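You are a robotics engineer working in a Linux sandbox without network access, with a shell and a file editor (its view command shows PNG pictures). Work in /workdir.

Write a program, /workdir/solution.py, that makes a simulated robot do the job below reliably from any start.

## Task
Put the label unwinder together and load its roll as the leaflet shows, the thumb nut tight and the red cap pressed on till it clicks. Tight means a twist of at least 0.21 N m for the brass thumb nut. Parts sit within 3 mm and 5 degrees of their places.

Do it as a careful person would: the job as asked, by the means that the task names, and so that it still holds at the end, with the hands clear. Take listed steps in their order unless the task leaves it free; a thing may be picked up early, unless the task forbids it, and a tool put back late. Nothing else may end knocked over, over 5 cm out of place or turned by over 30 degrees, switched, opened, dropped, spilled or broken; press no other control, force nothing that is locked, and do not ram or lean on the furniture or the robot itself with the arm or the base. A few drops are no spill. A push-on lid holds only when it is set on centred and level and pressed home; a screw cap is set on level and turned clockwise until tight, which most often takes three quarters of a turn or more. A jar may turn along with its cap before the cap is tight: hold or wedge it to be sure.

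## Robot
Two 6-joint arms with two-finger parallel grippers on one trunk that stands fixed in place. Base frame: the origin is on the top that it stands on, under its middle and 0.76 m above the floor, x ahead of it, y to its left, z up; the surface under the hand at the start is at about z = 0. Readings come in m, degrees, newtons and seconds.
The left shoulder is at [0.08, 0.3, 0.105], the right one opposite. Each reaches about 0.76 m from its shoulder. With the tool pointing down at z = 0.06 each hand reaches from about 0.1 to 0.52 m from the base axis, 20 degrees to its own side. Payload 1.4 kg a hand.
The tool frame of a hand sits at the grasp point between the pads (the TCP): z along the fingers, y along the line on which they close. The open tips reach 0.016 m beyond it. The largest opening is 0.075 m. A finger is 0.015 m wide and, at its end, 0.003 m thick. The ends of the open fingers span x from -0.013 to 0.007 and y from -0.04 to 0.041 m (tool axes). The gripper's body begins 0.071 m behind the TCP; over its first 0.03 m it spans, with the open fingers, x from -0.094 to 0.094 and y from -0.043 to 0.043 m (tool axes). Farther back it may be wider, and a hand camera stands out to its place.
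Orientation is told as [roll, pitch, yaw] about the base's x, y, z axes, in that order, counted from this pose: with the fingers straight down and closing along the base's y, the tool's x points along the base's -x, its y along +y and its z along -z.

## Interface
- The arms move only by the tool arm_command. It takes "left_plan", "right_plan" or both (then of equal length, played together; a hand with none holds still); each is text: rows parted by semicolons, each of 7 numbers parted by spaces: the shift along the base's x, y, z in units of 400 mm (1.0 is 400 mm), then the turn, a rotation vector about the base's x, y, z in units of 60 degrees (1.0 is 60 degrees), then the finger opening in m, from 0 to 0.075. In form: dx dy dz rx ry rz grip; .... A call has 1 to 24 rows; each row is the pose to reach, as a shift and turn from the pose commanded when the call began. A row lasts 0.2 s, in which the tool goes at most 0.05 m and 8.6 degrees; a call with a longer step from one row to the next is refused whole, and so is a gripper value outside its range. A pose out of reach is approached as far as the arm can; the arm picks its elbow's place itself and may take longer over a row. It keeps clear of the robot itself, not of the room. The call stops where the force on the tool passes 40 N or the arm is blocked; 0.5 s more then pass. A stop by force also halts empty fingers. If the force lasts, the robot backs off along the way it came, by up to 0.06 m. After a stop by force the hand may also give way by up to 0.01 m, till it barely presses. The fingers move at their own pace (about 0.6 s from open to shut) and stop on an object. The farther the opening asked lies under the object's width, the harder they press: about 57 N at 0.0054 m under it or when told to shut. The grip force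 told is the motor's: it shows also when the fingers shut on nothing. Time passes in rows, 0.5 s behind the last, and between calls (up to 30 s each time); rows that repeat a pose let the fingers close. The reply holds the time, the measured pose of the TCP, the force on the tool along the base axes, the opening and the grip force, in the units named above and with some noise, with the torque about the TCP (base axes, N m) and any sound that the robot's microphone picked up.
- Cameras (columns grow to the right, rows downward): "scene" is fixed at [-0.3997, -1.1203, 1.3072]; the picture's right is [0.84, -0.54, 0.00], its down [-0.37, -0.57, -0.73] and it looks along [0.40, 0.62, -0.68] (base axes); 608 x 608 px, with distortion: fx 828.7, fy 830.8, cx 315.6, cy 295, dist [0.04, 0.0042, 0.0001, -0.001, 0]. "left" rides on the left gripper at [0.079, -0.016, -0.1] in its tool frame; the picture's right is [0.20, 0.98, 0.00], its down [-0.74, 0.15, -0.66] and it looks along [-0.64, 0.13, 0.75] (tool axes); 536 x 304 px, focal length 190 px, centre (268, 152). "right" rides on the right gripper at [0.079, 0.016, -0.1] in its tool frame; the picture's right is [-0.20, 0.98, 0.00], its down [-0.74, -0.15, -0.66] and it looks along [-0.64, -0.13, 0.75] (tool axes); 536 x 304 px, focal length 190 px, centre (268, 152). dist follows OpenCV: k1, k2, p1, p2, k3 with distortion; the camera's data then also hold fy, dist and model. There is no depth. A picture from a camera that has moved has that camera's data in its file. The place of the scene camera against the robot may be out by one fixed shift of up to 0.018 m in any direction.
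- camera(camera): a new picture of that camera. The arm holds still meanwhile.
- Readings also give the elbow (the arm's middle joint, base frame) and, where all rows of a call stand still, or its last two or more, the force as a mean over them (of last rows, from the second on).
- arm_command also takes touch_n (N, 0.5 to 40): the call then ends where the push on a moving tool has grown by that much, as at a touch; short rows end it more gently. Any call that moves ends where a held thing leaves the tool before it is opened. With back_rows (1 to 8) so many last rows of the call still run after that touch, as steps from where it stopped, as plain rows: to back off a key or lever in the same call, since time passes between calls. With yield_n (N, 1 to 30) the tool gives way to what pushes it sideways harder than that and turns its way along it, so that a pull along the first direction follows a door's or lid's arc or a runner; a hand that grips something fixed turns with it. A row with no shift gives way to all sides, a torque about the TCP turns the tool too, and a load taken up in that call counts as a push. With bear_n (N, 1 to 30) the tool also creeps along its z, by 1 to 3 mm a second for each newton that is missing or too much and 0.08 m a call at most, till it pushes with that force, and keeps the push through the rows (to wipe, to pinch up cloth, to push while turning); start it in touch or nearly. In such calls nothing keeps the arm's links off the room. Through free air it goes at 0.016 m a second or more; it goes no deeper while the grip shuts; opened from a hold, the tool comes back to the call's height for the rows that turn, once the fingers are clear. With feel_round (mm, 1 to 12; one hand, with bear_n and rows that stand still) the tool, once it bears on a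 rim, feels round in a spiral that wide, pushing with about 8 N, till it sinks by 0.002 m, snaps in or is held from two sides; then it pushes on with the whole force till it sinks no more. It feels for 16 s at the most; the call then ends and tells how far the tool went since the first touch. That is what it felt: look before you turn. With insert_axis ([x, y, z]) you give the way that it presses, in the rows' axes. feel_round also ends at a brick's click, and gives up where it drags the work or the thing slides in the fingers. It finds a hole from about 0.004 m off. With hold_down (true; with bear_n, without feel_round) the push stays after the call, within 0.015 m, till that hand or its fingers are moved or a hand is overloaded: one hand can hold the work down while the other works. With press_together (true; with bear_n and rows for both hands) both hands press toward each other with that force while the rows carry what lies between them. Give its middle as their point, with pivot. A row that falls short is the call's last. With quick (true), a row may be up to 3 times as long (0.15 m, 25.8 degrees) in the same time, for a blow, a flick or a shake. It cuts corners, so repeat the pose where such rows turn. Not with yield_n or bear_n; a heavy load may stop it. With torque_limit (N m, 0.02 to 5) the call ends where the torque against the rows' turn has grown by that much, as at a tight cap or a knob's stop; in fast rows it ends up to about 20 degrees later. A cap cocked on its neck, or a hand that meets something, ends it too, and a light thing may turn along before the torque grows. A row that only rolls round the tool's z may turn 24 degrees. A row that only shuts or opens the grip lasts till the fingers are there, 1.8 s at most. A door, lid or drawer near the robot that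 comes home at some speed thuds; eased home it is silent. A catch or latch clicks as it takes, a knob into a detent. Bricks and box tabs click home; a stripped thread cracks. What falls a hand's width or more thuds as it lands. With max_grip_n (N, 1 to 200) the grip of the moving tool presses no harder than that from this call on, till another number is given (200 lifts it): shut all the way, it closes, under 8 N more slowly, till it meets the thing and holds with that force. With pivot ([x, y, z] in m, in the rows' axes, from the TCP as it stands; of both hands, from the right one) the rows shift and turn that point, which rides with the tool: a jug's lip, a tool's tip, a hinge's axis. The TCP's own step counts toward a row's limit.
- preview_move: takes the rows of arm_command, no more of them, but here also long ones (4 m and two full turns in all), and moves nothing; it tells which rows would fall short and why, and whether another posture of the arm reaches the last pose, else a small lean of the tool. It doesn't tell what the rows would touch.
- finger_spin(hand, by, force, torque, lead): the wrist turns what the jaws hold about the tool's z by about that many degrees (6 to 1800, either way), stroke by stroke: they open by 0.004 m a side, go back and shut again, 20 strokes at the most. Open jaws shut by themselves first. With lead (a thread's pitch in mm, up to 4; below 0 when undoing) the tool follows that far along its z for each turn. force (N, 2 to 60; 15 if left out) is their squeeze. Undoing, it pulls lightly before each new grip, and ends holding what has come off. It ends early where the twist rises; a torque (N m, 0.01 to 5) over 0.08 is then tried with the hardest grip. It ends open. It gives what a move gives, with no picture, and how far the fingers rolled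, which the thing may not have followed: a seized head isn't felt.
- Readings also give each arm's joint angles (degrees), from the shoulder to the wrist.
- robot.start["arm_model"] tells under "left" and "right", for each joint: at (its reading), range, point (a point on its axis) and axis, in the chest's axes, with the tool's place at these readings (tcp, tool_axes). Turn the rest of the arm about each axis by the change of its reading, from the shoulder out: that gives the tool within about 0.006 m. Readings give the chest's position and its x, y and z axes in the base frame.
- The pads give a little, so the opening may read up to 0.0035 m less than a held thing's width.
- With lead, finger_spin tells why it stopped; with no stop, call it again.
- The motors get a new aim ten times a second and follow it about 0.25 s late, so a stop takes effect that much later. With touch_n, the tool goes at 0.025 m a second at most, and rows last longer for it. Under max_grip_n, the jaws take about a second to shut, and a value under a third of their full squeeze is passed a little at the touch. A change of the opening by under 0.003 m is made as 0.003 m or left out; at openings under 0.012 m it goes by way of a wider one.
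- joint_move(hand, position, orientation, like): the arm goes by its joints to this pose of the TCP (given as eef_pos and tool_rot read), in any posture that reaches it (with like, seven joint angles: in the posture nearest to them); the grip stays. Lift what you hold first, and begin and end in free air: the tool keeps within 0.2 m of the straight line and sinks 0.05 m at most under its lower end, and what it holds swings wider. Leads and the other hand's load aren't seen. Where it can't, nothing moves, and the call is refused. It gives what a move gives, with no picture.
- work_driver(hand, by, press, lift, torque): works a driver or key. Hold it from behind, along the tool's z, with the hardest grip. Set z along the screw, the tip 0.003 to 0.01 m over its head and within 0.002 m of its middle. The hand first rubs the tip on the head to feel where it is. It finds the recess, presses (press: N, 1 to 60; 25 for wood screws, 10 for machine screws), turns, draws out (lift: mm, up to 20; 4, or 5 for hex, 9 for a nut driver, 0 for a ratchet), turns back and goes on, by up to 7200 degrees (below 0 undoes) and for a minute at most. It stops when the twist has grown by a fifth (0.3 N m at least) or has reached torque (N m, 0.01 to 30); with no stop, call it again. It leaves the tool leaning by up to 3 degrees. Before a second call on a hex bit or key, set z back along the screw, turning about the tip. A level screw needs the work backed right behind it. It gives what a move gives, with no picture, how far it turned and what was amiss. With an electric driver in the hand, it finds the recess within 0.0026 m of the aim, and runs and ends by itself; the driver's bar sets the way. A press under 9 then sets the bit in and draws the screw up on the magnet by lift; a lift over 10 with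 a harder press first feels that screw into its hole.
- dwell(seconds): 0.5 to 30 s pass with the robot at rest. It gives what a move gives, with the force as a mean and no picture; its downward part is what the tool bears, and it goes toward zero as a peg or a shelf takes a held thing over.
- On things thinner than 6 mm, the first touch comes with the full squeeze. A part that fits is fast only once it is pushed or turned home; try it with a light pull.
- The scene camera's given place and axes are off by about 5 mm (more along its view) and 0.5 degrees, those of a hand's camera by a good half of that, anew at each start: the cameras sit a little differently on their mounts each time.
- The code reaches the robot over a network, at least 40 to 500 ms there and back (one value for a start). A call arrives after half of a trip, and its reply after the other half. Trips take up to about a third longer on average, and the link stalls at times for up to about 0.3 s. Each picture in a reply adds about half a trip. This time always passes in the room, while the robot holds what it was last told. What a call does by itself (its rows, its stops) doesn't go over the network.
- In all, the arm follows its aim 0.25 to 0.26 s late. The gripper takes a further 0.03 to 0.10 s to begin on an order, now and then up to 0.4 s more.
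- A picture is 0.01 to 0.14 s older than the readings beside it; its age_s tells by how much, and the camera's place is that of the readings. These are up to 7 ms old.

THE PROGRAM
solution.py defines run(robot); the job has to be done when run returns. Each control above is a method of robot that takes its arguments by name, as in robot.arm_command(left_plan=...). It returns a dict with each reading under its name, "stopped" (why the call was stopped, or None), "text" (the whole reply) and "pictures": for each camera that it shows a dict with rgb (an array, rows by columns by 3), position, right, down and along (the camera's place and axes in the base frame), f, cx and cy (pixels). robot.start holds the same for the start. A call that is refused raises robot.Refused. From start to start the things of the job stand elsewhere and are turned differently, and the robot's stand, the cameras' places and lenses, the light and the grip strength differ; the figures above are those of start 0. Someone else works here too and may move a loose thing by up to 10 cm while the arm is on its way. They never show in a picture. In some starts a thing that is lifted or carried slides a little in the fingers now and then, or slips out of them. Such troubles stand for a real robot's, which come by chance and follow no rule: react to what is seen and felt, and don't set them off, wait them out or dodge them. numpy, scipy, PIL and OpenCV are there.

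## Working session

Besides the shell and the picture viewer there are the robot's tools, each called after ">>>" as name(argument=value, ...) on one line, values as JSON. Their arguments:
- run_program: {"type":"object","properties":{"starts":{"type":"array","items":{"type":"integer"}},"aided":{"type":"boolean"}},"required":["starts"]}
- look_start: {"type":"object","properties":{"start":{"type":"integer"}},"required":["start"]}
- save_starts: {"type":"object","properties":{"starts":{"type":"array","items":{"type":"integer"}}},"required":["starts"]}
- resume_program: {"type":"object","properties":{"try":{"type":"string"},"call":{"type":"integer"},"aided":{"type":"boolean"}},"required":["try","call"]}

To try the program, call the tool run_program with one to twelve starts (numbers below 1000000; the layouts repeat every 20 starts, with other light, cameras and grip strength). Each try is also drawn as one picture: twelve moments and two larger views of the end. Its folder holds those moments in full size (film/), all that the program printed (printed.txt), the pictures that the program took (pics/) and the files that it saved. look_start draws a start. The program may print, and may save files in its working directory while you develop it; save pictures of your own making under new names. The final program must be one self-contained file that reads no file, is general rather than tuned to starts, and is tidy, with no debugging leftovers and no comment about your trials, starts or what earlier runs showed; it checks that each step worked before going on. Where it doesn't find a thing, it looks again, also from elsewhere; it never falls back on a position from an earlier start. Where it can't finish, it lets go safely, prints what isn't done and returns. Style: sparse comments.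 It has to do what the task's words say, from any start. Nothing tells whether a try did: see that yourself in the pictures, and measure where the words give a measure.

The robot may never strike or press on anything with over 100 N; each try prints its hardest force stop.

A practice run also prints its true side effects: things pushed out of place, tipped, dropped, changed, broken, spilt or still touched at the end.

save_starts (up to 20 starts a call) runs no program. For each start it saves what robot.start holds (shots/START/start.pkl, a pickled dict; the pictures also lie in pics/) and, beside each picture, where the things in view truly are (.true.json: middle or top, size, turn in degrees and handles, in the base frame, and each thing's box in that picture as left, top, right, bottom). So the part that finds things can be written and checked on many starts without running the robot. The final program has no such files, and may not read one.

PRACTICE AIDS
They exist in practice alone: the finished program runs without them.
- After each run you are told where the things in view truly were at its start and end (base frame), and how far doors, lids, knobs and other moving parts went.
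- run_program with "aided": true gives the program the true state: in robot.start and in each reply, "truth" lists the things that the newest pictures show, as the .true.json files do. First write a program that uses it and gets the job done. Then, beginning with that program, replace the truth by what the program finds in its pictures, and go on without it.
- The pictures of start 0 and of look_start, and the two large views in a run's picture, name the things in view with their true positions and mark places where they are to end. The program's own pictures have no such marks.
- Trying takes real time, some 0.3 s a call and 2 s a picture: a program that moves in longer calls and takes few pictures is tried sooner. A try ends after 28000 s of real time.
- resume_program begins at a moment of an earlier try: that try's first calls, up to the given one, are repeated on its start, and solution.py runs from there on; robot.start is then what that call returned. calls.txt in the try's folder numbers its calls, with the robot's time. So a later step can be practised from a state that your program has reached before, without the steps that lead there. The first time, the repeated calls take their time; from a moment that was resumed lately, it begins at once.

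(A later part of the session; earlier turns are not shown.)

View /workdir/pics/tmp.png

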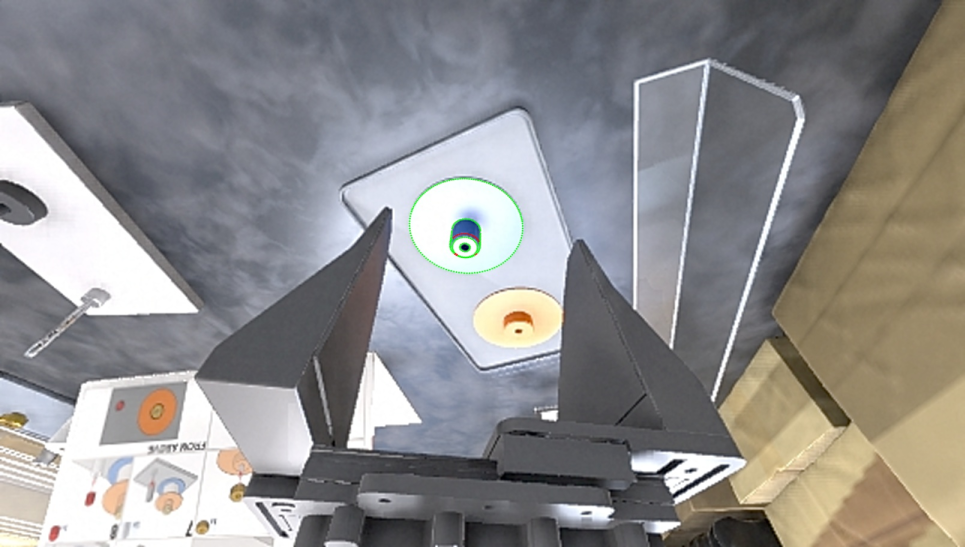

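```bash
cd /workdir/runs/017_start4 && awk -F'[# ]' '$2>=120 && $2<=300' printed.txt | grep -E "base|Setback|aim|low|STOP [^N]|feel" | grep -v cand | cut -c1-165 | head -90
```

```text
#129 low blue hub flange [ 1.4  1.8 -0.5] tilt [-0.2  0.3] F [-0.7 -0.4  0.5] op 0.0232
#132 track base OK sup 0.98 sh 0.50 su 0.9 re 2.9 [ 247.5 -113.5    0. ] true [0.264, -0.109, 0.053] 0
#152 track base OK sup 0.89 sh 0.43 su 1.3 re 14.0 [ 252.5 -114.1    0. ] true [0.264, -0.109, 0.053] 0
#152 aim label roll [-7.6  1.2 81.5] tilt [-0.1 -0.2] F [-2.1 -1.6 -3.5] op 0.0573
#154 track base OK sup 0.86 sh 0.42 su 2.8 re 2.5 [ 252.4 -114.3    0. ] true [0.264, -0.109, 0.053] 0
#154 aim label roll [-1.3  2.1 69. ] tilt [-0.3 -0.3] F [0.2 0.8 0.5] op 0.0573
#156 track base OK sup 0.88 sh 0.40 su 2.4 re 2.7 [ 252.3 -114.2    0. ] true [0.264, -0.109, 0.053] 0
#156 aim label roll [-1.3  0.   6.8] tilt [0.1 0.1] F [-0.2  0.9 -1.2] op 0.0573
#158 track base OK sup 0.87 sh 0.40 su 1.1 re 2.5 [ 252.2 -114.2    0. ] true [0.264, -0.109, 0.053] 0
#158 aim label roll [ 0.7 -0.1  3.7] tilt [0.1 0.1] F [ 0.   0.  -0.7] op 0.0573
#160 track base OK sup 0.88 sh 0.40 su 0.5 re 2.5 [ 252.2 -114.2    0. ] true [0.264, -0.109, 0.053] 0
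#160 aim label roll [ 0.4 -0.2  3.6] tilt [0.2 0.1] F [ 0.9  0.2 -0.3] op 0.0573
#162 arm_command {'bear_n': 5, 'insert_axis': [-0.086, -0.055, -0.995], 'feel_round': 4} t 214.8 F [-2.1, -1.4, 6.5] M [0.03, -0.22, -0.03] op 0.0573 30.1 STOP None 
#164 low label roll [-0.2  1.6 22. ] tilt [-2.1 -0.8] F [-1.4 -1.1  2.6] op 0.0573
#166 arm_command {'bear_n': 5, 'insert_axis': [-0.085, -0.057, -0.995], 'feel_round': 4} t 222.1 F [-1.1, 0.0, -0.5] M [-0.03, 0.04, -0.03] op 0.0563 28.6 STOP stopp
#168 low label roll [-4.6 -0.1 10.8] tilt [-0.6 -0.4] F [0.3 0.3 1. ] op 0.0563
#184 track base OK sup 1.00 sh 0.66 su 1.1 re 2.5 [ 252.2 -114.2    0. ] true [0.264, -0.109, 0.053] 0
#186 track base OK sup 1.00 sh 0.64 su 1.0 re 2.5 [ 252.2 -114.2    0. ] true [0.264, -0.109, 0.053] 0
#189 track base OK sup 0.99 sh 0.42 su 2.0 re 2.5 [ 252.3 -114.1    0. ] true [0.264, -0.109, 0.053] 0
#193 track base OK sup 1.00 sh 0.40 su 0.9 re 2.5 [ 252.3 -114.1    0. ] true [0.264, -0.109, 0.053] 0
#196 track base OK sup 1.00 sh 0.28 su 0.4 re 2.5 [ 252.3 -114.1    0. ] true [0.264, -0.109, 0.053] 0
#203 track base OK sup 1.00 sh 0.54 su 1.1 re 2.5 [ 252.2 -114.1    0. ] true [0.264, -0.109, 0.053] 0
#203 aim label roll [-0.7  1.2 74.3] tilt [ 0.6 -0.8] F [ 1.9 -4.3  1.2] op 0.0563
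#205 track base OK sup 0.98 sh 0.59 su 1.8 re 2.5 [ 252.2 -114.     0. ] true [0.264, -0.109, 0.053] 0
#205 aim label roll [-5.7  9.3 66.2] tilt [ 1.1 -2.1] F [ 2.  -5.9  1. ] op 0.0563
#207 track base OK sup 0.90 sh 0.62 su 1.6 re 2.5 [ 252.2 -113.9    0. ] true [0.264, -0.109, 0.053] 0
#207 aim label roll [-0.6  1.   2.8] tilt [-0.   0.4] F [-0.1 -0.2 -0.4] op 0.0558
#209 track base OK sup 0.91 sh 0.60 su 1.4 re 2.5 [ 252.2 -113.9    0. ] true [0.264, -0.109, 0.053] 0
#209 aim label roll [ 1.1 -1.1  8.4] tilt [-0.2  0.5] F [-1.6  2.5 -2.4] op 0.0558
#211 track base OK sup 0.92 sh 0.62 su 1.7 re 2.5 [ 252.1 -113.8    0. ] true [0.264, -0.109, 0.053] 0
#211 aim label roll [0.3 1.5 3.5] tilt [ 0.  -0.2] F [-0.3  2.2 -1.3] op 0.0558
#213 track base OK sup 0.91 sh 0.62 su 1.5 re 2.5 [ 252.1 -113.7    0. ] true [0.264, -0.109, 0.053] 0
#213 aim label roll [-0.   1.1  3.6] tilt [ 0.1 -0.1] F [-0.7  0.9 -0.4] op 0.0558
#218 low label roll [-0.7 -0.5 -0. ] tilt [-0.1  0. ] F [ 0.8 -1.9  0.2] op 0.0558
#221 track base OK sup 0.99 sh 0.46 su 2.0 re 2.5 [ 252.1 -113.7    0. ] true [0.264, -0.109, 0.053] 0
#224 track base OK sup 1.00 sh 0.45 su 0.6 re 2.8 [ 252.1 -113.7    0. ] true [0.264, -0.109, 0.053] 0
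#233 arm_command {} t 305.9 F [-2.5, 1.5, -1.5] M [-0.02, -0.05, -0.03] op 0.0205 0.0 STOP stopped in row 6 (left hand): the held thing left the tool; the commanded 
#237 track base OK sup 1.00 sh 0.46 su 0.8 re 2.5 [ 252.1 -113.8    0. ] true [0.264, -0.109, 0.053] 0
#241 track base OK sup 1.00 sh 0.23 su 1.0 re 3.6 [ 252.2 -113.8    0. ] true [0.264, -0.109, 0.053] 0
#252 track base OK sup 0.98 sh 0.42 su 1.0 re 2.6 [ 252.2 -113.9    0. ] true [0.264, -0.109, 0.053] 0
#252 aim orange top flange [-3.9  5.1 22.2] tilt [ 1.  -1.4] F [-1.6  4.1 -3. ] op 0.03
#254 track base OK sup 0.98 sh 0.42 su 2.5 re 2.5 [ 252.2 -113.9    0. ] true [0.264, -0.109, 0.053] 0
#254 aim orange top flange [-3.8  6.7  9.5] tilt [ 0.6 -1.7] F [ 3.7 -6.1  2.2] op 0.03
#256 track base OK sup 0.98 sh 0.39 su 0.4 re 2.5 [ 252.2 -113.9    0. ] true [0.264, -0.109, 0.053] 0
#256 aim orange top flange [-1.1  1.7  7.2] tilt [-0.2 -0.1] F [ 3.  -4.5  1.7] op 0.03
#258 track base OK sup 0.99 sh 0.39 su 1.6 re 2.5 [ 252.2 -113.8    0. ] true [0.264, -0.109, 0.053] 0
#258 aim orange top flange [-0.3  0.1  7.3] tilt [-0.3  0.1] F [-0.6  1.4 -1.1] op 0.03
#263 low orange top flange [ 0.4 -0.  -0. ] tilt [-0.  -0.2] F [ 0.4 -1.1  1.2] op 0.03
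#266 track base OK sup 0.97 sh 0.31 su 1.4 re 2.5 [ 252.2 -113.8    0. ] true [0.264, -0.109, 0.053] 0
#282 track base OK sup 0.95 sh 0.31 su 1.0 re 2.8 [ 252.6 -113.9    0. ] true [0.264, -0.109, 0.053] 0
#282 aim thumb nut [-1.3  1.2 23.9] tilt [0.2 0.3] F [0.5 0.  0.3] op 0.0278
#284 track base OK sup 0.95 sh 0.30 su 1.0 re 2.5 [ 252.6 -113.9    0. ] true [0.264, -0.109, 0.053] 0
#284 aim thumb nut [ 1.2  0.2 11.5] tilt [-0.   0.4] F [1.5 3.  1.4] op 0.0278
#286 track base OK sup 0.97 sh 0.30 su 0.4 re 2.5 [ 252.6 -113.9    0. ] true [0.264, -0.109, 0.053] 0
#286 aim thumb nut [ 0.2 -0.2  7.1] tilt [-0.2 -0. ] F [ 1.5  0.9 -0.3] op 0.0278
#289 low thumb nut [-1.2 -0.4  0.1] tilt [-0.2  0. ] F [ 0.5 -0.4 -0.5] op 0.0278
#292 track base OK sup 0.97 sh 0.30 su 0.8 re 2.5 [ 252.6 -113.9    0. ] true [0.264, -0.109, 0.053] 0
#294 track base FAIL sup 0.59 sh 0.65 su 0.5 re 2.5 [ 252.5 -113.9    0. ] true [0.264, -0.109, 0.053] 0
#294 adopt base FAIL sup 0.85 sh 0.65 su 1.0 re 12.0 [ 285.8 -107.3    0. ] true [0.264, -0.109, 0.053] 0
#294 adopt base FAIL sup 0.74 sh 0.45 su 1.6 re 12.0 [ 565.5 -210.4    0. ] true [0.264, -0.109, 0.053] 0
#294 adopt base FAIL sup 0.85 sh 0.49 su 1.4 re 12.0 [307.7 162.6   0. ] true [0.264, -0.109, 0.053] 0
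#294 adopt base FAIL sup 0.63 sh 0.48 su 0.5 re 12.0 [303.5 124.6   0. ] true [0.264, -0.109, 0.053] 0
#296 track base FAIL sup 0.59 sh 0.65 su 1.8 re 2.5 [ 252.6 -113.8    0. ] true [0.264, -0.109, 0.053] 0
#296 adopt base FAIL sup 0.63 sh 0.58 su 0.6 re 12.0 [346.7 162.6   0. ] true [0.264, -0.109, 0.053] 0
#296 adopt base FAIL sup 0.76 sh 0.64 su 1.0 re 12.0 [ 286.  -106.9    0. ] true [0.264, -0.109, 0.053] 0
#296 adopt base FAIL sup 0.55 sh 0.60 su 0.6 re 12.0 [303.7 127.5   0. ] true [0.264, -0.109, 0.053] 0
#296 adopt base FAIL sup 0.74 sh 0.69 su 1.0 re 12.0 [307.7 166.4   0. ] true [0.264, -0.109, 0.053] 0
#298 track base FAIL sup 0.62 sh 0.62 su 1.2 re 2.5 [ 252.6 -114.     0. ] true [0.264, -0.109, 0.053] 0
#298 adopt base FAIL sup 0.78 sh 0.74 su 0.6 re 12.0 [ 286.1 -108.4    0. ] true [0.264, -0.109, 0.053] 0
#298 adopt base FAIL sup 0.71 sh 0.45 su 0.3 re 12.0 [ 175.4 -129.1    0. ] true [0.264, -0.109, 0.053] 0
#298 adopt base FAIL sup 0.91 sh 0.41 su 1.5 re 12.0 [309.8 160.5   0. ] true [0.264, -0.109, 0.053] 0
#298 adopt base FAIL sup 0.45 sh 0.73 su 1.3 re 12.0 [ 565.5 -208.3    0. ] true [0.264, -0.109, 0.053] 0
#300 track base FAIL sup 0.57 sh 0.69 su 2.0 re 2.5 [ 252.5 -114.     0. ] true [0.264, -0.109, 0.053] 0
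#300 adopt base FAIL sup 0.84 sh 0.49 su 1.5 re 12.0 [308.4 157.9   0. ] true [0.264, -0.109, 0.053] 0
#300 adopt base FAIL sup 0.69 sh 0.47 su 0.6 re 12.0 [303.9 118.6   0. ] true [0.264, -0.109, 0.053] 0
#300 adopt base OK sup 0.92 sh 0.62 su 0.8 re 12.0 [ 287.7 -109.1    0. ] true [0.264, -0.109, 0.053] 0
#300 adopt base OK sup 0.98 sh 0.59 su 0.5 re 2.0 [ 287.5 -109.1    0. ] true [0.264, -0.109, 0.053] 0
```

```bash
cd /workdir/runs/017_start4 && awk -F'[# ]' '$2<=152' printed.txt | grep -E "(track|adopt) (base|brake collar OK|blue hub flange OK)|Setback|posts" | cut -c1-130 | awk 'NR<=14 || NR>24' | head -70; ls fit_15*
```

```text
#4 adopt base OK sup 0.98 sh 0.86 su 3.0 re 12.0 [ 289.1 -111.9    0. ] true [0.264, -0.109, 0.053] 0
#4 posts [np.float32(0.025083702), np.float32(0.41808447)]
#4 adopt base OK sup 1.00 sh 0.86 su 0.1 re 2.0 [ 289.1 -111.7    0. ] true [0.264, -0.109, 0.053] 0
#6 track base OK sup 1.00 sh 0.99 su 2.0 re 3.0 [ 287.7 -112.7    0. ] true [0.264, -0.109, 0.053] 0
#8 track base OK sup 0.99 sh 0.66 su 1.9 re 3.7 [ 286.9 -111.2    0. ] true [0.264, -0.109, 0.053] 0
#10 track base OK sup 0.99 sh 0.73 su 4.1 re 3.9 [ 288.3 -108.8    0. ] true [0.264, -0.109, 0.053] 0
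#12 track base OK sup 1.00 sh 0.68 su 3.7 re 2.6 [ 286.6 -109.4    0. ] true [0.264, -0.109, 0.053] 0
#14 track base OK sup 1.00 sh 0.88 su 1.9 re 2.5 [ 286.8 -110.5    0. ] true [0.264, -0.109, 0.053] 0
#16 track base OK sup 0.93 sh 0.84 su 2.2 re 2.5 [ 288.  -110.8    0. ] true [0.264, -0.109, 0.053] 0
#18 track base OK sup 1.00 sh 0.55 su 2.2 re 5.4 [ 289.4 -110.3    0. ] true [0.264, -0.109, 0.053] 0
#18 adopt brake collar OK sup 0.97 sh 1.00 su 0.6 re 3.0 [ 253.  -520.5    5.5] true [0.232, -0.518, 0.01] 0
#20 track brake collar OK sup 0.98 sh 1.00 su 0.9 re 3.4 [ 253.4 -520.7    5.7] true [0.232, -0.518, 0.01] 0
#22 track brake collar OK sup 0.98 sh 1.00 su 1.5 re 2.5 [ 253.8 -520.7    4.9] true [0.232, -0.518, 0.01] 0
#24 track brake collar OK sup 0.98 sh 1.00 su 1.5 re 2.5 [ 254.1 -520.5    5.3] true [0.232, -0.518, 0.01] 0
#40 track base OK sup 0.96 sh 0.50 su 1.3 re 2.5 [ 289.1 -109.5    0. ] true [0.264, -0.109, 0.053] 0
#40 track brake collar OK sup 0.87 sh 0.97 su 0.3 re 0.0 [ 322.3 -104.5  108.1] true [0.296, -0.103, 0.113] 0 inhand [-4.  -0.9 18
#42 track base OK sup 0.92 sh 0.50 su 2.8 re 2.5 [ 289.  -109.4    0. ] true [0.264, -0.109, 0.053] 0
#42 track brake collar OK sup 0.88 sh 0.97 su 0.3 re 0.0 [ 323.3 -103.4  109.8] true [0.297, -0.103, 0.115] 0 inhand [-4.  -0.9 18
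#52 track brake collar OK sup 0.89 sh 0.78 su 0.4 re 0.0 [ 325.  -103.    28.7] true [0.299, -0.103, 0.034] 0 inhand [-4.  -0.9 18
#55 track base OK sup 0.98 sh 0.58 su 1.4 re 2.5 [ 289.  -109.4    0. ] true [0.264, -0.109, 0.053] 0
#59 adopt blue hub flange OK sup 0.90 sh 0.90 su 1.6 re 3.0 [293.  140.5   3.4] true [0.3, 0.146, 0.017] 0
#61 track blue hub flange OK sup 0.92 sh 1.00 su 1.0 re 3.0 [289.2 140.1   3.5] true [0.3, 0.146, 0.017] 0
#63 track base FAIL sup 0.55 sh 0.65 su 0.7 re 14.0 [ 289.2 -107.7    0. ] true [0.264, -0.109, 0.053] 0
#63 track blue hub flange OK sup 0.88 sh 0.85 su 0.9 re 8.0 [289.1 141.5   3.8] true [0.3, 0.146, 0.017] 0
#65 track base FAIL sup 0.75 sh 0.68 su 0.6 re 14.0 [ 288.2 -108.6    0. ] true [0.264, -0.109, 0.053] 0
#65 track blue hub flange OK sup 0.95 sh 1.00 su 2.2 re 3.3 [287.  140.7   3.7] true [0.3, 0.146, 0.017] 0
#67 track base FAIL sup 0.35 sh 0.23 su 1.0 re 14.0 [ 287.6 -106.9    0. ] true [0.264, -0.109, 0.053] 0
#67 track blue hub flange OK sup 0.93 sh 1.00 su 2.9 re 5.2 [286.4 142.4   3.6] true [0.3, 0.146, 0.017] 0
#69 track base FAIL sup 0.69 sh 0.62 su 1.1 re 14.0 [ 288.5 -107.6    0. ] true [0.264, -0.109, 0.053] 0
#69 track blue hub flange OK sup 0.93 sh 1.00 su 1.7 re 3.0 [286.1 142.    3.3] true [0.3, 0.146, 0.017] 0
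#71 track blue hub flange OK sup 0.89 sh 0.97 su 2.7 re 2.5 [286.2 142.4   2.9] true [0.3, 0.146, 0.017] 0
#73 track base FAIL sup 0.73 sh 0.62 su 0.7 re 14.0 [ 287.4 -107.6    0. ] true [0.264, -0.109, 0.053] 0
#73 track blue hub flange OK sup 0.94 sh 1.00 su 3.6 re 2.5 [286.  141.8   3.4] true [0.3, 0.146, 0.017] 0
#75 track blue hub flange OK sup 0.93 sh 1.00 su 3.7 re 2.5 [286.1 141.5   3.3] true [0.3, 0.146, 0.017] 0
#77 track base FAIL sup 0.58 sh 0.85 su 1.3 re 14.0 [ 288.8 -108.8    0. ] true [0.264, -0.109, 0.053] 0
#79 track base FAIL sup 0.58 sh 0.86 su 1.0 re 14.0 [ 284.8 -108.3    0. ] true [0.264, -0.109, 0.053] 0
#79 adopt base OK sup 0.98 sh 0.91 su 1.5 re 12.0 [ 248.3 -114.2    0. ] true [0.264, -0.109, 0.053] 0
#79 posts [np.float64(0.23198171539304704), np.float64(1.25380446396622)]
#79 adopt base OK sup 1.00 sh 0.91 su 0.5 re 2.0 [ 248.3 -114.1    0. ] true [0.264, -0.109, 0.053] 0
#81 track base OK sup 1.00 sh 0.85 su 2.2 re 2.5 [ 247.7 -114.1    0. ] true [0.264, -0.109, 0.053] 0
#83 track base OK sup 1.00 sh 0.83 su 0.7 re 2.5 [ 247.6 -113.9    0. ] true [0.264, -0.109, 0.053] 0
#83 track blue hub flange OK sup 0.91 sh 1.00 su 1.2 re 2.5 [285.4 141.8   5.3] true [0.3, 0.146, 0.017] 0
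#86 track base OK sup 0.93 sh 0.70 su 2.1 re 2.5 [ 247.7 -113.9    0. ] true [0.264, -0.109, 0.053] 0
#86 track blue hub flange OK sup 0.91 sh 1.00 su 2.8 re 2.5 [285.5 141.9   5.2] true [0.3, 0.146, 0.017] 0
#89 track base OK sup 0.99 sh 0.97 su 1.8 re 2.5 [ 247.4 -113.5    0. ] true [0.264, -0.109, 0.053] 0
#91 track base OK sup 1.00 sh 0.98 su 3.4 re 2.5 [ 247.8 -113.4    0. ] true [0.264, -0.109, 0.053] 0
#93 track base OK sup 1.00 sh 0.92 su 2.2 re 2.5 [ 247.7 -113.4    0. ] true [0.264, -0.109, 0.053] 0
#95 track base OK sup 1.00 sh 0.66 su 1.5 re 2.6 [ 247.8 -113.5    0. ] true [0.264, -0.109, 0.053] 0
#95 track blue hub flange OK sup 0.92 sh 1.00 su 2.0 re 2.5 [285.4 142.4   5.1] true [0.3, 0.146, 0.017] 0
#99 track base OK sup 1.00 sh 0.58 su 2.4 re 2.5 [ 247.6 -113.5    0. ] true [0.264, -0.109, 0.053] 0
#99 track blue hub flange OK sup 0.93 sh 0.96 su 1.4 re 2.5 [285.3 142.2   4.9] true [0.3, 0.146, 0.017] 0
#101 track base OK sup 1.00 sh 0.53 su 1.0 re 2.5 [ 247.4 -113.6    0. ] true [0.264, -0.109, 0.053] 0
#101 track blue hub flange OK sup 0.92 sh 0.86 su 0.5 re 2.5 [285.3 142.2   4.9] true [0.3, 0.146, 0.017] 0
#103 track blue hub flange OK sup 0.90 sh 0.84 su 0.4 re 0.0 [284.8 141.9   5.1] true [0.3, 0.146, 0.017] 0 inhand [ 6.  -0.  20.5
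#105 track blue hub flange OK sup 0.87 sh 0.84 su 1.1 re 0.0 [281.1 142.5  63. ] true [0.296, 0.146, 0.075] 1 inhand [ 6.  -0.  20
#107 track base OK sup 0.97 sh 0.37 su 0.8 re 3.1 [ 247.3 -113.6    0. ] true [0.264, -0.109, 0.053] 0
#107 track blue hub flange OK sup 0.81 sh 0.84 su 1.2 re 0.0 [ 283.4 -110.2  135.4] true [0.3, -0.106, 0.147] 0 inhand [ 6.  -0.1 
#109 track base OK sup 0.99 sh 0.37 su 1.0 re 2.5 [ 247.3 -113.6    0. ] true [0.264, -0.109, 0.053] 0
#109 track blue hub flange OK sup 0.80 sh 0.84 su 0.6 re 0.0 [ 280.8 -106.5  113.5] true [0.297, -0.103, 0.125] 1 inhand [ 6.  -0.
#111 track base OK sup 0.99 sh 0.37 su 2.4 re 2.5 [ 247.4 -113.6    0. ] true [0.264, -0.109, 0.053] 0
#111 track blue hub flange OK sup 0.79 sh 0.84 su 0.7 re 0.0 [ 281.2 -107.9  113.9] true [0.297, -0.104, 0.125] 0 inhand [ 6.  -0.
#113 track base OK sup 0.97 sh 0.37 su 1.3 re 2.5 [ 247.4 -113.5    0. ] true [0.264, -0.109, 0.053] 0
#113 track blue hub flange OK sup 0.80 sh 0.84 su 0.5 re 0.0 [ 281.1 -107.2  110.4] true [0.297, -0.103, 0.122] 0 inhand [ 6.  -0.
#115 track base OK sup 0.97 sh 0.37 su 1.0 re 2.5 [ 247.4 -113.5    0. ] true [0.264, -0.109, 0.053] 0
#115 track blue hub flange OK sup 0.82 sh 0.84 su 0.3 re 0.0 [ 280.7 -106.1  110.9] true [0.297, -0.102, 0.122] 0 inhand [ 5.9 -0.
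#117 track base OK sup 0.99 sh 0.37 su 1.5 re 2.5 [ 247.4 -113.5    0. ] true [0.264, -0.109, 0.053] 0
#117 track blue hub flange OK sup 0.80 sh 0.84 su 0.2 re 0.0 [ 282.5 -108.   114.4] true [0.299, -0.104, 0.126] 0 inhand [ 5.9 -0.
#129 track blue hub flange OK sup 0.83 sh 0.78 su 1.1 re 0.0 [ 283.2 -105.4   27.5] true [0.298, -0.102, 0.039] 0 inhand [ 5.9 -0.
#132 track base OK sup 0.98 sh 0.50 su 0.9 re 2.9 [ 247.5 -113.5    0. ] true [0.264, -0.109, 0.053] 0
#152 track base OK sup 0.89 sh 0.43 su 1.3 re 14.0 [ 252.5 -114.1    0. ] true [0.264, -0.109, 0.053] 0
fit_152_roll.jpg
fit_154_roll.jpg
fit_156_roll.jpg
fit_158_roll.jpg
```

```bash
cd /workdir/runs/017_start2 && awk -F'[# ]' '($2>=86 && $2<=146) || ($2>=470 && $2<=480)' printed.txt | grep -E "blue|Setback|red cap" | grep -v "cand" | cut -c1-135 | head -40; cd ../017_start5; awk -F'[# ]' '($2>=176 && $2<=188)' printed.txt | grep -E "nut" | cut -c1-135; cd ../017_start9;  awk -F'[# ]' '($2>=186 && $2<=215)' printed.txt | grep -E "orange" | grep -v cand| cut -c1-135 | head
```

```text
#91 track blue hub flange OK sup 0.88 sh 0.97 su 1.4 re 14.0 [178.6  97.1   1.1] true [0.188, 0.093, 0.013] 0
#91 plan blue hub flange ('right', 0)
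#95 track blue hub flange FAIL sup 0.11 sh 1.00 su 0.9 re 14.0 [178.3  96.5   0.1] true [0.188, 0.093, 0.013] 0
#101 adopt blue hub flange OK sup 0.84 sh 1.00 su 0.7 re 3.0 [177.8  97.6   2.8] true [0.188, 0.093, 0.013] 0
#103 track blue hub flange OK sup 0.91 sh 0.98 su 4.7 re 2.5 [179.3  97.1   1. ] true [0.188, 0.093, 0.013] 0
#103 plan blue hub flange ('right', 0)
#108 track blue hub flange FAIL sup 0.09 sh 1.00 su 0.6 re 14.0 [178.4  96.    0.6] true [0.188, 0.093, 0.013] 0
#114 adopt blue hub flange OK sup 0.84 sh 1.00 su 0.8 re 3.0 [176.8  97.3   3.2] true [0.188, 0.093, 0.013] 0
#116 track blue hub flange FAIL sup 0.86 sh 0.98 su 5.2 re 2.5 [178.6  96.6   1.3] true [0.188, 0.093, 0.013] 0
#116 adopt blue hub flange OK sup 0.86 sh 0.98 su 0.7 re 3.0 [178.7  97.5   2.8] true [0.188, 0.093, 0.013] 0
#118 track blue hub flange FAIL sup 0.89 sh 1.00 su 5.3 re 2.5 [178.5  96.7   1. ] true [0.188, 0.093, 0.013] 0
#118 adopt blue hub flange OK sup 0.89 sh 1.00 su 0.5 re 3.0 [176.1  97.4   3.1] true [0.188, 0.093, 0.013] 0
#120 track blue hub flange FAIL sup 0.88 sh 0.99 su 5.5 re 2.5 [177.8  96.1   1.3] true [0.188, 0.093, 0.013] 0
#120 adopt blue hub flange OK sup 0.88 sh 0.99 su 0.4 re 3.0 [178.8  97.4   3.4] true [0.188, 0.093, 0.013] 0
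#122 track blue hub flange FAIL sup 0.85 sh 1.00 su 5.1 re 2.5 [178.6  96.4   1.8] true [0.188, 0.093, 0.013] 0
#122 adopt blue hub flange OK sup 0.83 sh 1.00 su 0.2 re 3.0 [176.7  96.4   3.6] true [0.188, 0.093, 0.013] 0
#124 track blue hub flange FAIL sup 0.86 sh 0.99 su 6.2 re 2.5 [178.6  95.    1.3] true [0.188, 0.093, 0.013] 0
#124 adopt blue hub flange OK sup 0.86 sh 0.99 su 0.5 re 3.0 [179.4  97.    2.9] true [0.188, 0.093, 0.013] 0
#126 track blue hub flange FAIL sup 0.86 sh 1.00 su 5.0 re 2.5 [179.2  96.4   1.3] true [0.188, 0.093, 0.013] 0
#126 adopt blue hub flange OK sup 0.86 sh 1.00 su 0.3 re 3.0 [176.7  97.4   3.5] true [0.188, 0.093, 0.013] 0
#128 track blue hub flange FAIL sup 0.84 sh 0.98 su 5.5 re 2.5 [178.4  96.3   1.5] true [0.188, 0.093, 0.013] 0
#128 adopt blue hub flange OK sup 0.83 sh 0.98 su 0.4 re 3.0 [179.   97.6   3.3] true [0.188, 0.093, 0.013] 0
#130 track blue hub flange OK sup 0.84 sh 1.00 su 4.7 re 2.5 [178.8  96.7   1.8] true [0.188, 0.093, 0.013] 0
#130 plan blue hub flange ('right', 0)
#134 track blue hub flange FAIL sup 0.11 sh 0.98 su 0.7 re 14.0 [178.4  96.6   1.4] true [0.188, 0.093, 0.013] 0
#140 adopt blue hub flange OK sup 0.85 sh 1.00 su 0.6 re 3.0 [175.   97.    3.3] true [0.188, 0.093, 0.013] 0
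#142 track blue hub flange OK sup 0.85 sh 0.98 su 3.4 re 2.5 [176.4  96.2   2. ] true [0.188, 0.093, 0.013] 0
#142 plan blue hub flange ('right', 0)
#146 track blue hub flange OK sup 0.88 sh 0.99 su 0.9 re 7.8 [176.1  96.4   2.1] true [0.188, 0.093, 0.013] 0
#471 track red cap FAIL sup 0.91 sh 1.00 su 6.9 re 2.5 [ 185.9 -493.2    6.3] true [0.191, -0.493, 0.012] 0
#471 adopt red cap OK sup 0.88 sh 1.00 su 0.1 re 3.0 [ 189.  -491.8    4.1] true [0.191, -0.493, 0.012] 0
#473 track red cap OK sup 0.93 sh 1.00 su 1.0 re 2.5 [ 188.3 -490.8    5.6] true [0.191, -0.493, 0.012] 0
#473 plan red cap ('right', 0)
#475 track red cap FAIL sup 0.86 sh 1.00 su 5.2 re 2.5 [ 187.6 -491.8    4.3] true [0.191, -0.493, 0.012] 0
#478 adopt red cap OK sup 0.92 sh 1.00 su 0.1 re 3.0 [ 188.2 -492.2    4. ] true [0.191, -0.493, 0.012] 0
#480 track red cap OK sup 0.92 sh 1.00 su 0.9 re 2.5 [ 187.9 -491.5    4.5] true [0.191, -0.493, 0.012] 0
#480 plan red cap ('right', 0)
#179 track thumb nut OK sup 0.97 sh 1.00 su 1.0 re 2.5 [ 450.8 -354.8    4.1] true [0.457, -0.355, 0.012] 0
#179 plan thumb nut ('right', 10)
#181 track thumb nut FAIL sup 0.01 sh 1.00 su 0.6 re 2.5 [ 450.9 -354.8    4.1] true [0.485, -0.287, 0.012] 0
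#184 cand thumb nut 0.14 [ 0.478 -0.051  0.004] False
#184 cand thumb nut 0.03 [ 0.492 -0.045  0.004] False
#186 cand thumb nut 0.76 [ 0.48  -0.287  0.004] False
#186 cand thumb nut 0.31 [ 0.462 -0.284  0.004] False
#186 cand thumb nut 0.11 [ 0.783 -0.099  0.004] False
#186 adopt thumb nut OK sup 0.97 sh 1.00 su 0.6 re 3.0 [ 479.7 -287.     2.6] true [0.485, -0.287, 0.012] 0
#188 track thumb nut OK sup 0.97 sh 1.00 su 0.4 re 2.5 [ 480.1 -287.1    2. ] true [0.485, -0.287, 0.012] 0
#188 plan thumb nut ('right', 10)
#189 track orange top flange FAIL sup 0.97 sh 1.00 su 1.3 re 2.5 [435.2 151.1   4.3] true [0.442, 0.15, 0.013] 0
#189 adopt orange top flange OK sup 0.97 sh 1.00 su 0.4 re 3.0 [434.5 150.5   4.3] true [0.442, 0.15, 0.013] 0
#191 track orange top flange FAIL sup 0.95 sh 1.00 su 2.6 re 2.5 [435.6 150.8   3.9] true [0.442, 0.15, 0.013] 0
#193 adopt orange top flange OK sup 0.97 sh 1.00 su 0.2 re 3.0 [435.6 149.6   4.3] true [0.442, 0.15, 0.013] 0
#195 track orange top flange FAIL sup 0.96 sh 1.00 su 3.0 re 2.5 [436.2 150.3   3.5] true [0.442, 0.15, 0.013] 0
#197 adopt orange top flange OK sup 0.96 sh 1.00 su 0.2 re 3.0 [435.9 150.4   4.3] true [0.442, 0.15, 0.013] 0
#199 track orange top flange FAIL sup 0.97 sh 1.00 su 2.4 re 2.5 [436.4 151.    3.7] true [0.442, 0.15, 0.013] 0
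#201 adopt orange top flange OK sup 0.97 sh 1.00 su 0.3 re 3.0 [435.9 151.5   4.6] true [0.442, 0.15, 0.013] 0
#203 track orange top flange FAIL sup 0.96 sh 1.00 su 0.5 re 2.5 [435.7 151.5   4.7] true [0.442, 0.15, 0.013] 0
#203 adopt orange top flange OK sup 0.96 sh 1.00 su 0.3 re 3.0 [435.7 151.5   4.4] true [0.442, 0.15, 0.013] 0
```

```bash
cd /workdir/runs/017_start2 && python3 -c "
import cv2,numpy as np
ims=[cv2.resize(cv2.imread(f),None,fx=.45,fy=.45,interpolation=cv2.INTER_AREA) for f in ['fit_095_flange.jpg','fit_116_flange.jpg']]
cv2.imwrite('/workdir/pics/tmp.png',np.hstack(ims))"; sed -n 88,97p calls.txt | cut -c1-150; awk -F'[# ]' '($2>=86 && $2<=96)' printed.txt | cut -c1-150
```

```text
88 104.9 s arm_command
89 106.9 s arm_command
90 108.1 s arm_command
91 108.1 s camera
92 111.9 s arm_command
93 117.3 s arm_command
94 118.8 s arm_command
95 118.9 s camera
96 120.4 s arm_command
97 121.2 s arm_command
#91 track blue hub flange OK sup 0.88 sh 0.97 su 1.4 re 14.0 [178.6  97.1   1.1] true [0.188, 0.093, 0.013] 0
#91 plan blue hub flange ('right', 0)
#95 track blue hub flange FAIL sup 0.11 sh 1.00 su 0.9 re 14.0 [178.3  96.5   0.1] true [0.188, 0.093, 0.013] 0
```

View /workdir/pics/tmp.png

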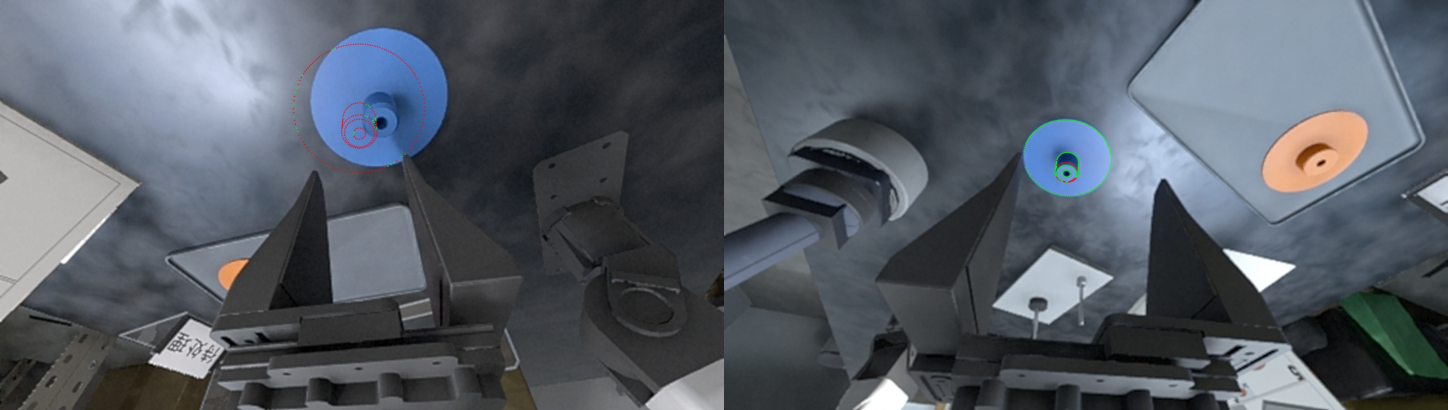

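```bash
cd /workdir/runs && ls 017_start3/pics | head -5; python3 - <<'E'
import cv2,numpy as np,glob,re
for run in ['017_start3','017_start9']:
    for f in sorted(glob.glob(run+'/fit_*flange.jpg'))[:40:3]:
        im=cv2.imread(f).astype(float)
        g=(im[...,1]>200)&(im[...,0]<120)&(im[...,2]<120)
        ys,xs=np.nonzero(g)
        if len(xs)<50: continue
        (cx,cy),(a,b),ang=cv2.fitEllipse(cv2.convexHull(np.c_[xs,ys].astype(np.float32)))
        pts=cv2.ellipse2Poly((int(cx),int(cy)),(int(a*.36),int(b*.36)),int(ang),0,360,45)
        c=np.median(im[pts[:,1],pts[:,0]],axis=0)[::-1]; c=255*(c/255)**(1/.7)
        print(f,c.round(), np.log((c[[0,2]]+5)/(c[1]+5)).round(2))
E
```

```text
000_left.json
000_left.png
000_right.json
000_right.png
000_scene.json
017_start3/fit_079_flange.jpg [242. 255. 254.] [-0.05 -0.01]
017_start3/fit_096_flange.jpg [254. 232. 160.] [ 0.09 -0.36]
017_start3/fit_118_flange.jpg [254. 211. 148.] [ 0.18 -0.34]
017_start3/fit_124_flange.jpg [219. 248. 255.] [-0.12  0.03]
017_start3/fit_137_flange.jpg [254. 203. 146.] [ 0.22 -0.31]
017_start3/fit_160_flange.jpg [252. 207. 149.] [ 0.2  -0.32]
017_start3/fit_166_flange.jpg [255. 212. 150.] [ 0.18 -0.34]
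017_start3/fit_179_flange.jpg [252. 216. 156.] [ 0.15 -0.31]
017_start3/fit_201_flange.jpg [224. 249. 254.] [-0.1   0.02]
017_start3/fit_207_flange.jpg [254. 217. 156.] [ 0.15 -0.32]
017_start3/fit_220_flange.jpg [252. 228. 165.] [ 0.1  -0.32]
017_start3/fit_242_flange.jpg [217. 239. 255.] [-0.09  0.06]
017_start3/fit_255_flange.jpg [228. 254. 255.] [-0.1   0.01]
017_start3/fit_263_flange.jpg [252. 200. 136.] [ 0.23 -0.38]
017_start9/fit_061_flange.jpg [251. 180. 156.] [ 0.32 -0.14]
017_start9/fit_071_flange.jpg [254. 183. 155.] [ 0.32 -0.16]
017_start9/fit_079_flange.jpg [246. 188. 161.] [ 0.26 -0.15]
017_start9/fit_110_flange.jpg [ 27.  54. 108.] [-0.61  0.65]
017_start9/fit_135_flange.jpg [20. 37. 74.] [-0.52  0.63]
017_start9/fit_149_flange.jpg [22. 34. 62.] [-0.36  0.55]
017_start9/fit_191_flange.jpg [254. 195. 170.] [ 0.26 -0.13]
017_start9/fit_203_flange.jpg [242. 169. 144.] [ 0.35 -0.15]
017_start9/fit_217_flange.jpg [242. 173. 146.] [ 0.33 -0.16]
017_start9/fit_226_flange.jpg [255. 201. 171.] [ 0.23 -0.16]
017_start9/fit_240_flange.jpg [248. 174. 149.] [ 0.35 -0.15]
017_start9/fit_248_flange.jpg [254. 217. 189.] [ 0.15 -0.13]
017_start9/fit_261_flange.jpg [254. 191. 166.] [ 0.28 -0.13]
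017_start9/fit_272_flange.jpg [230. 162. 139.] [ 0.34 -0.15]
```

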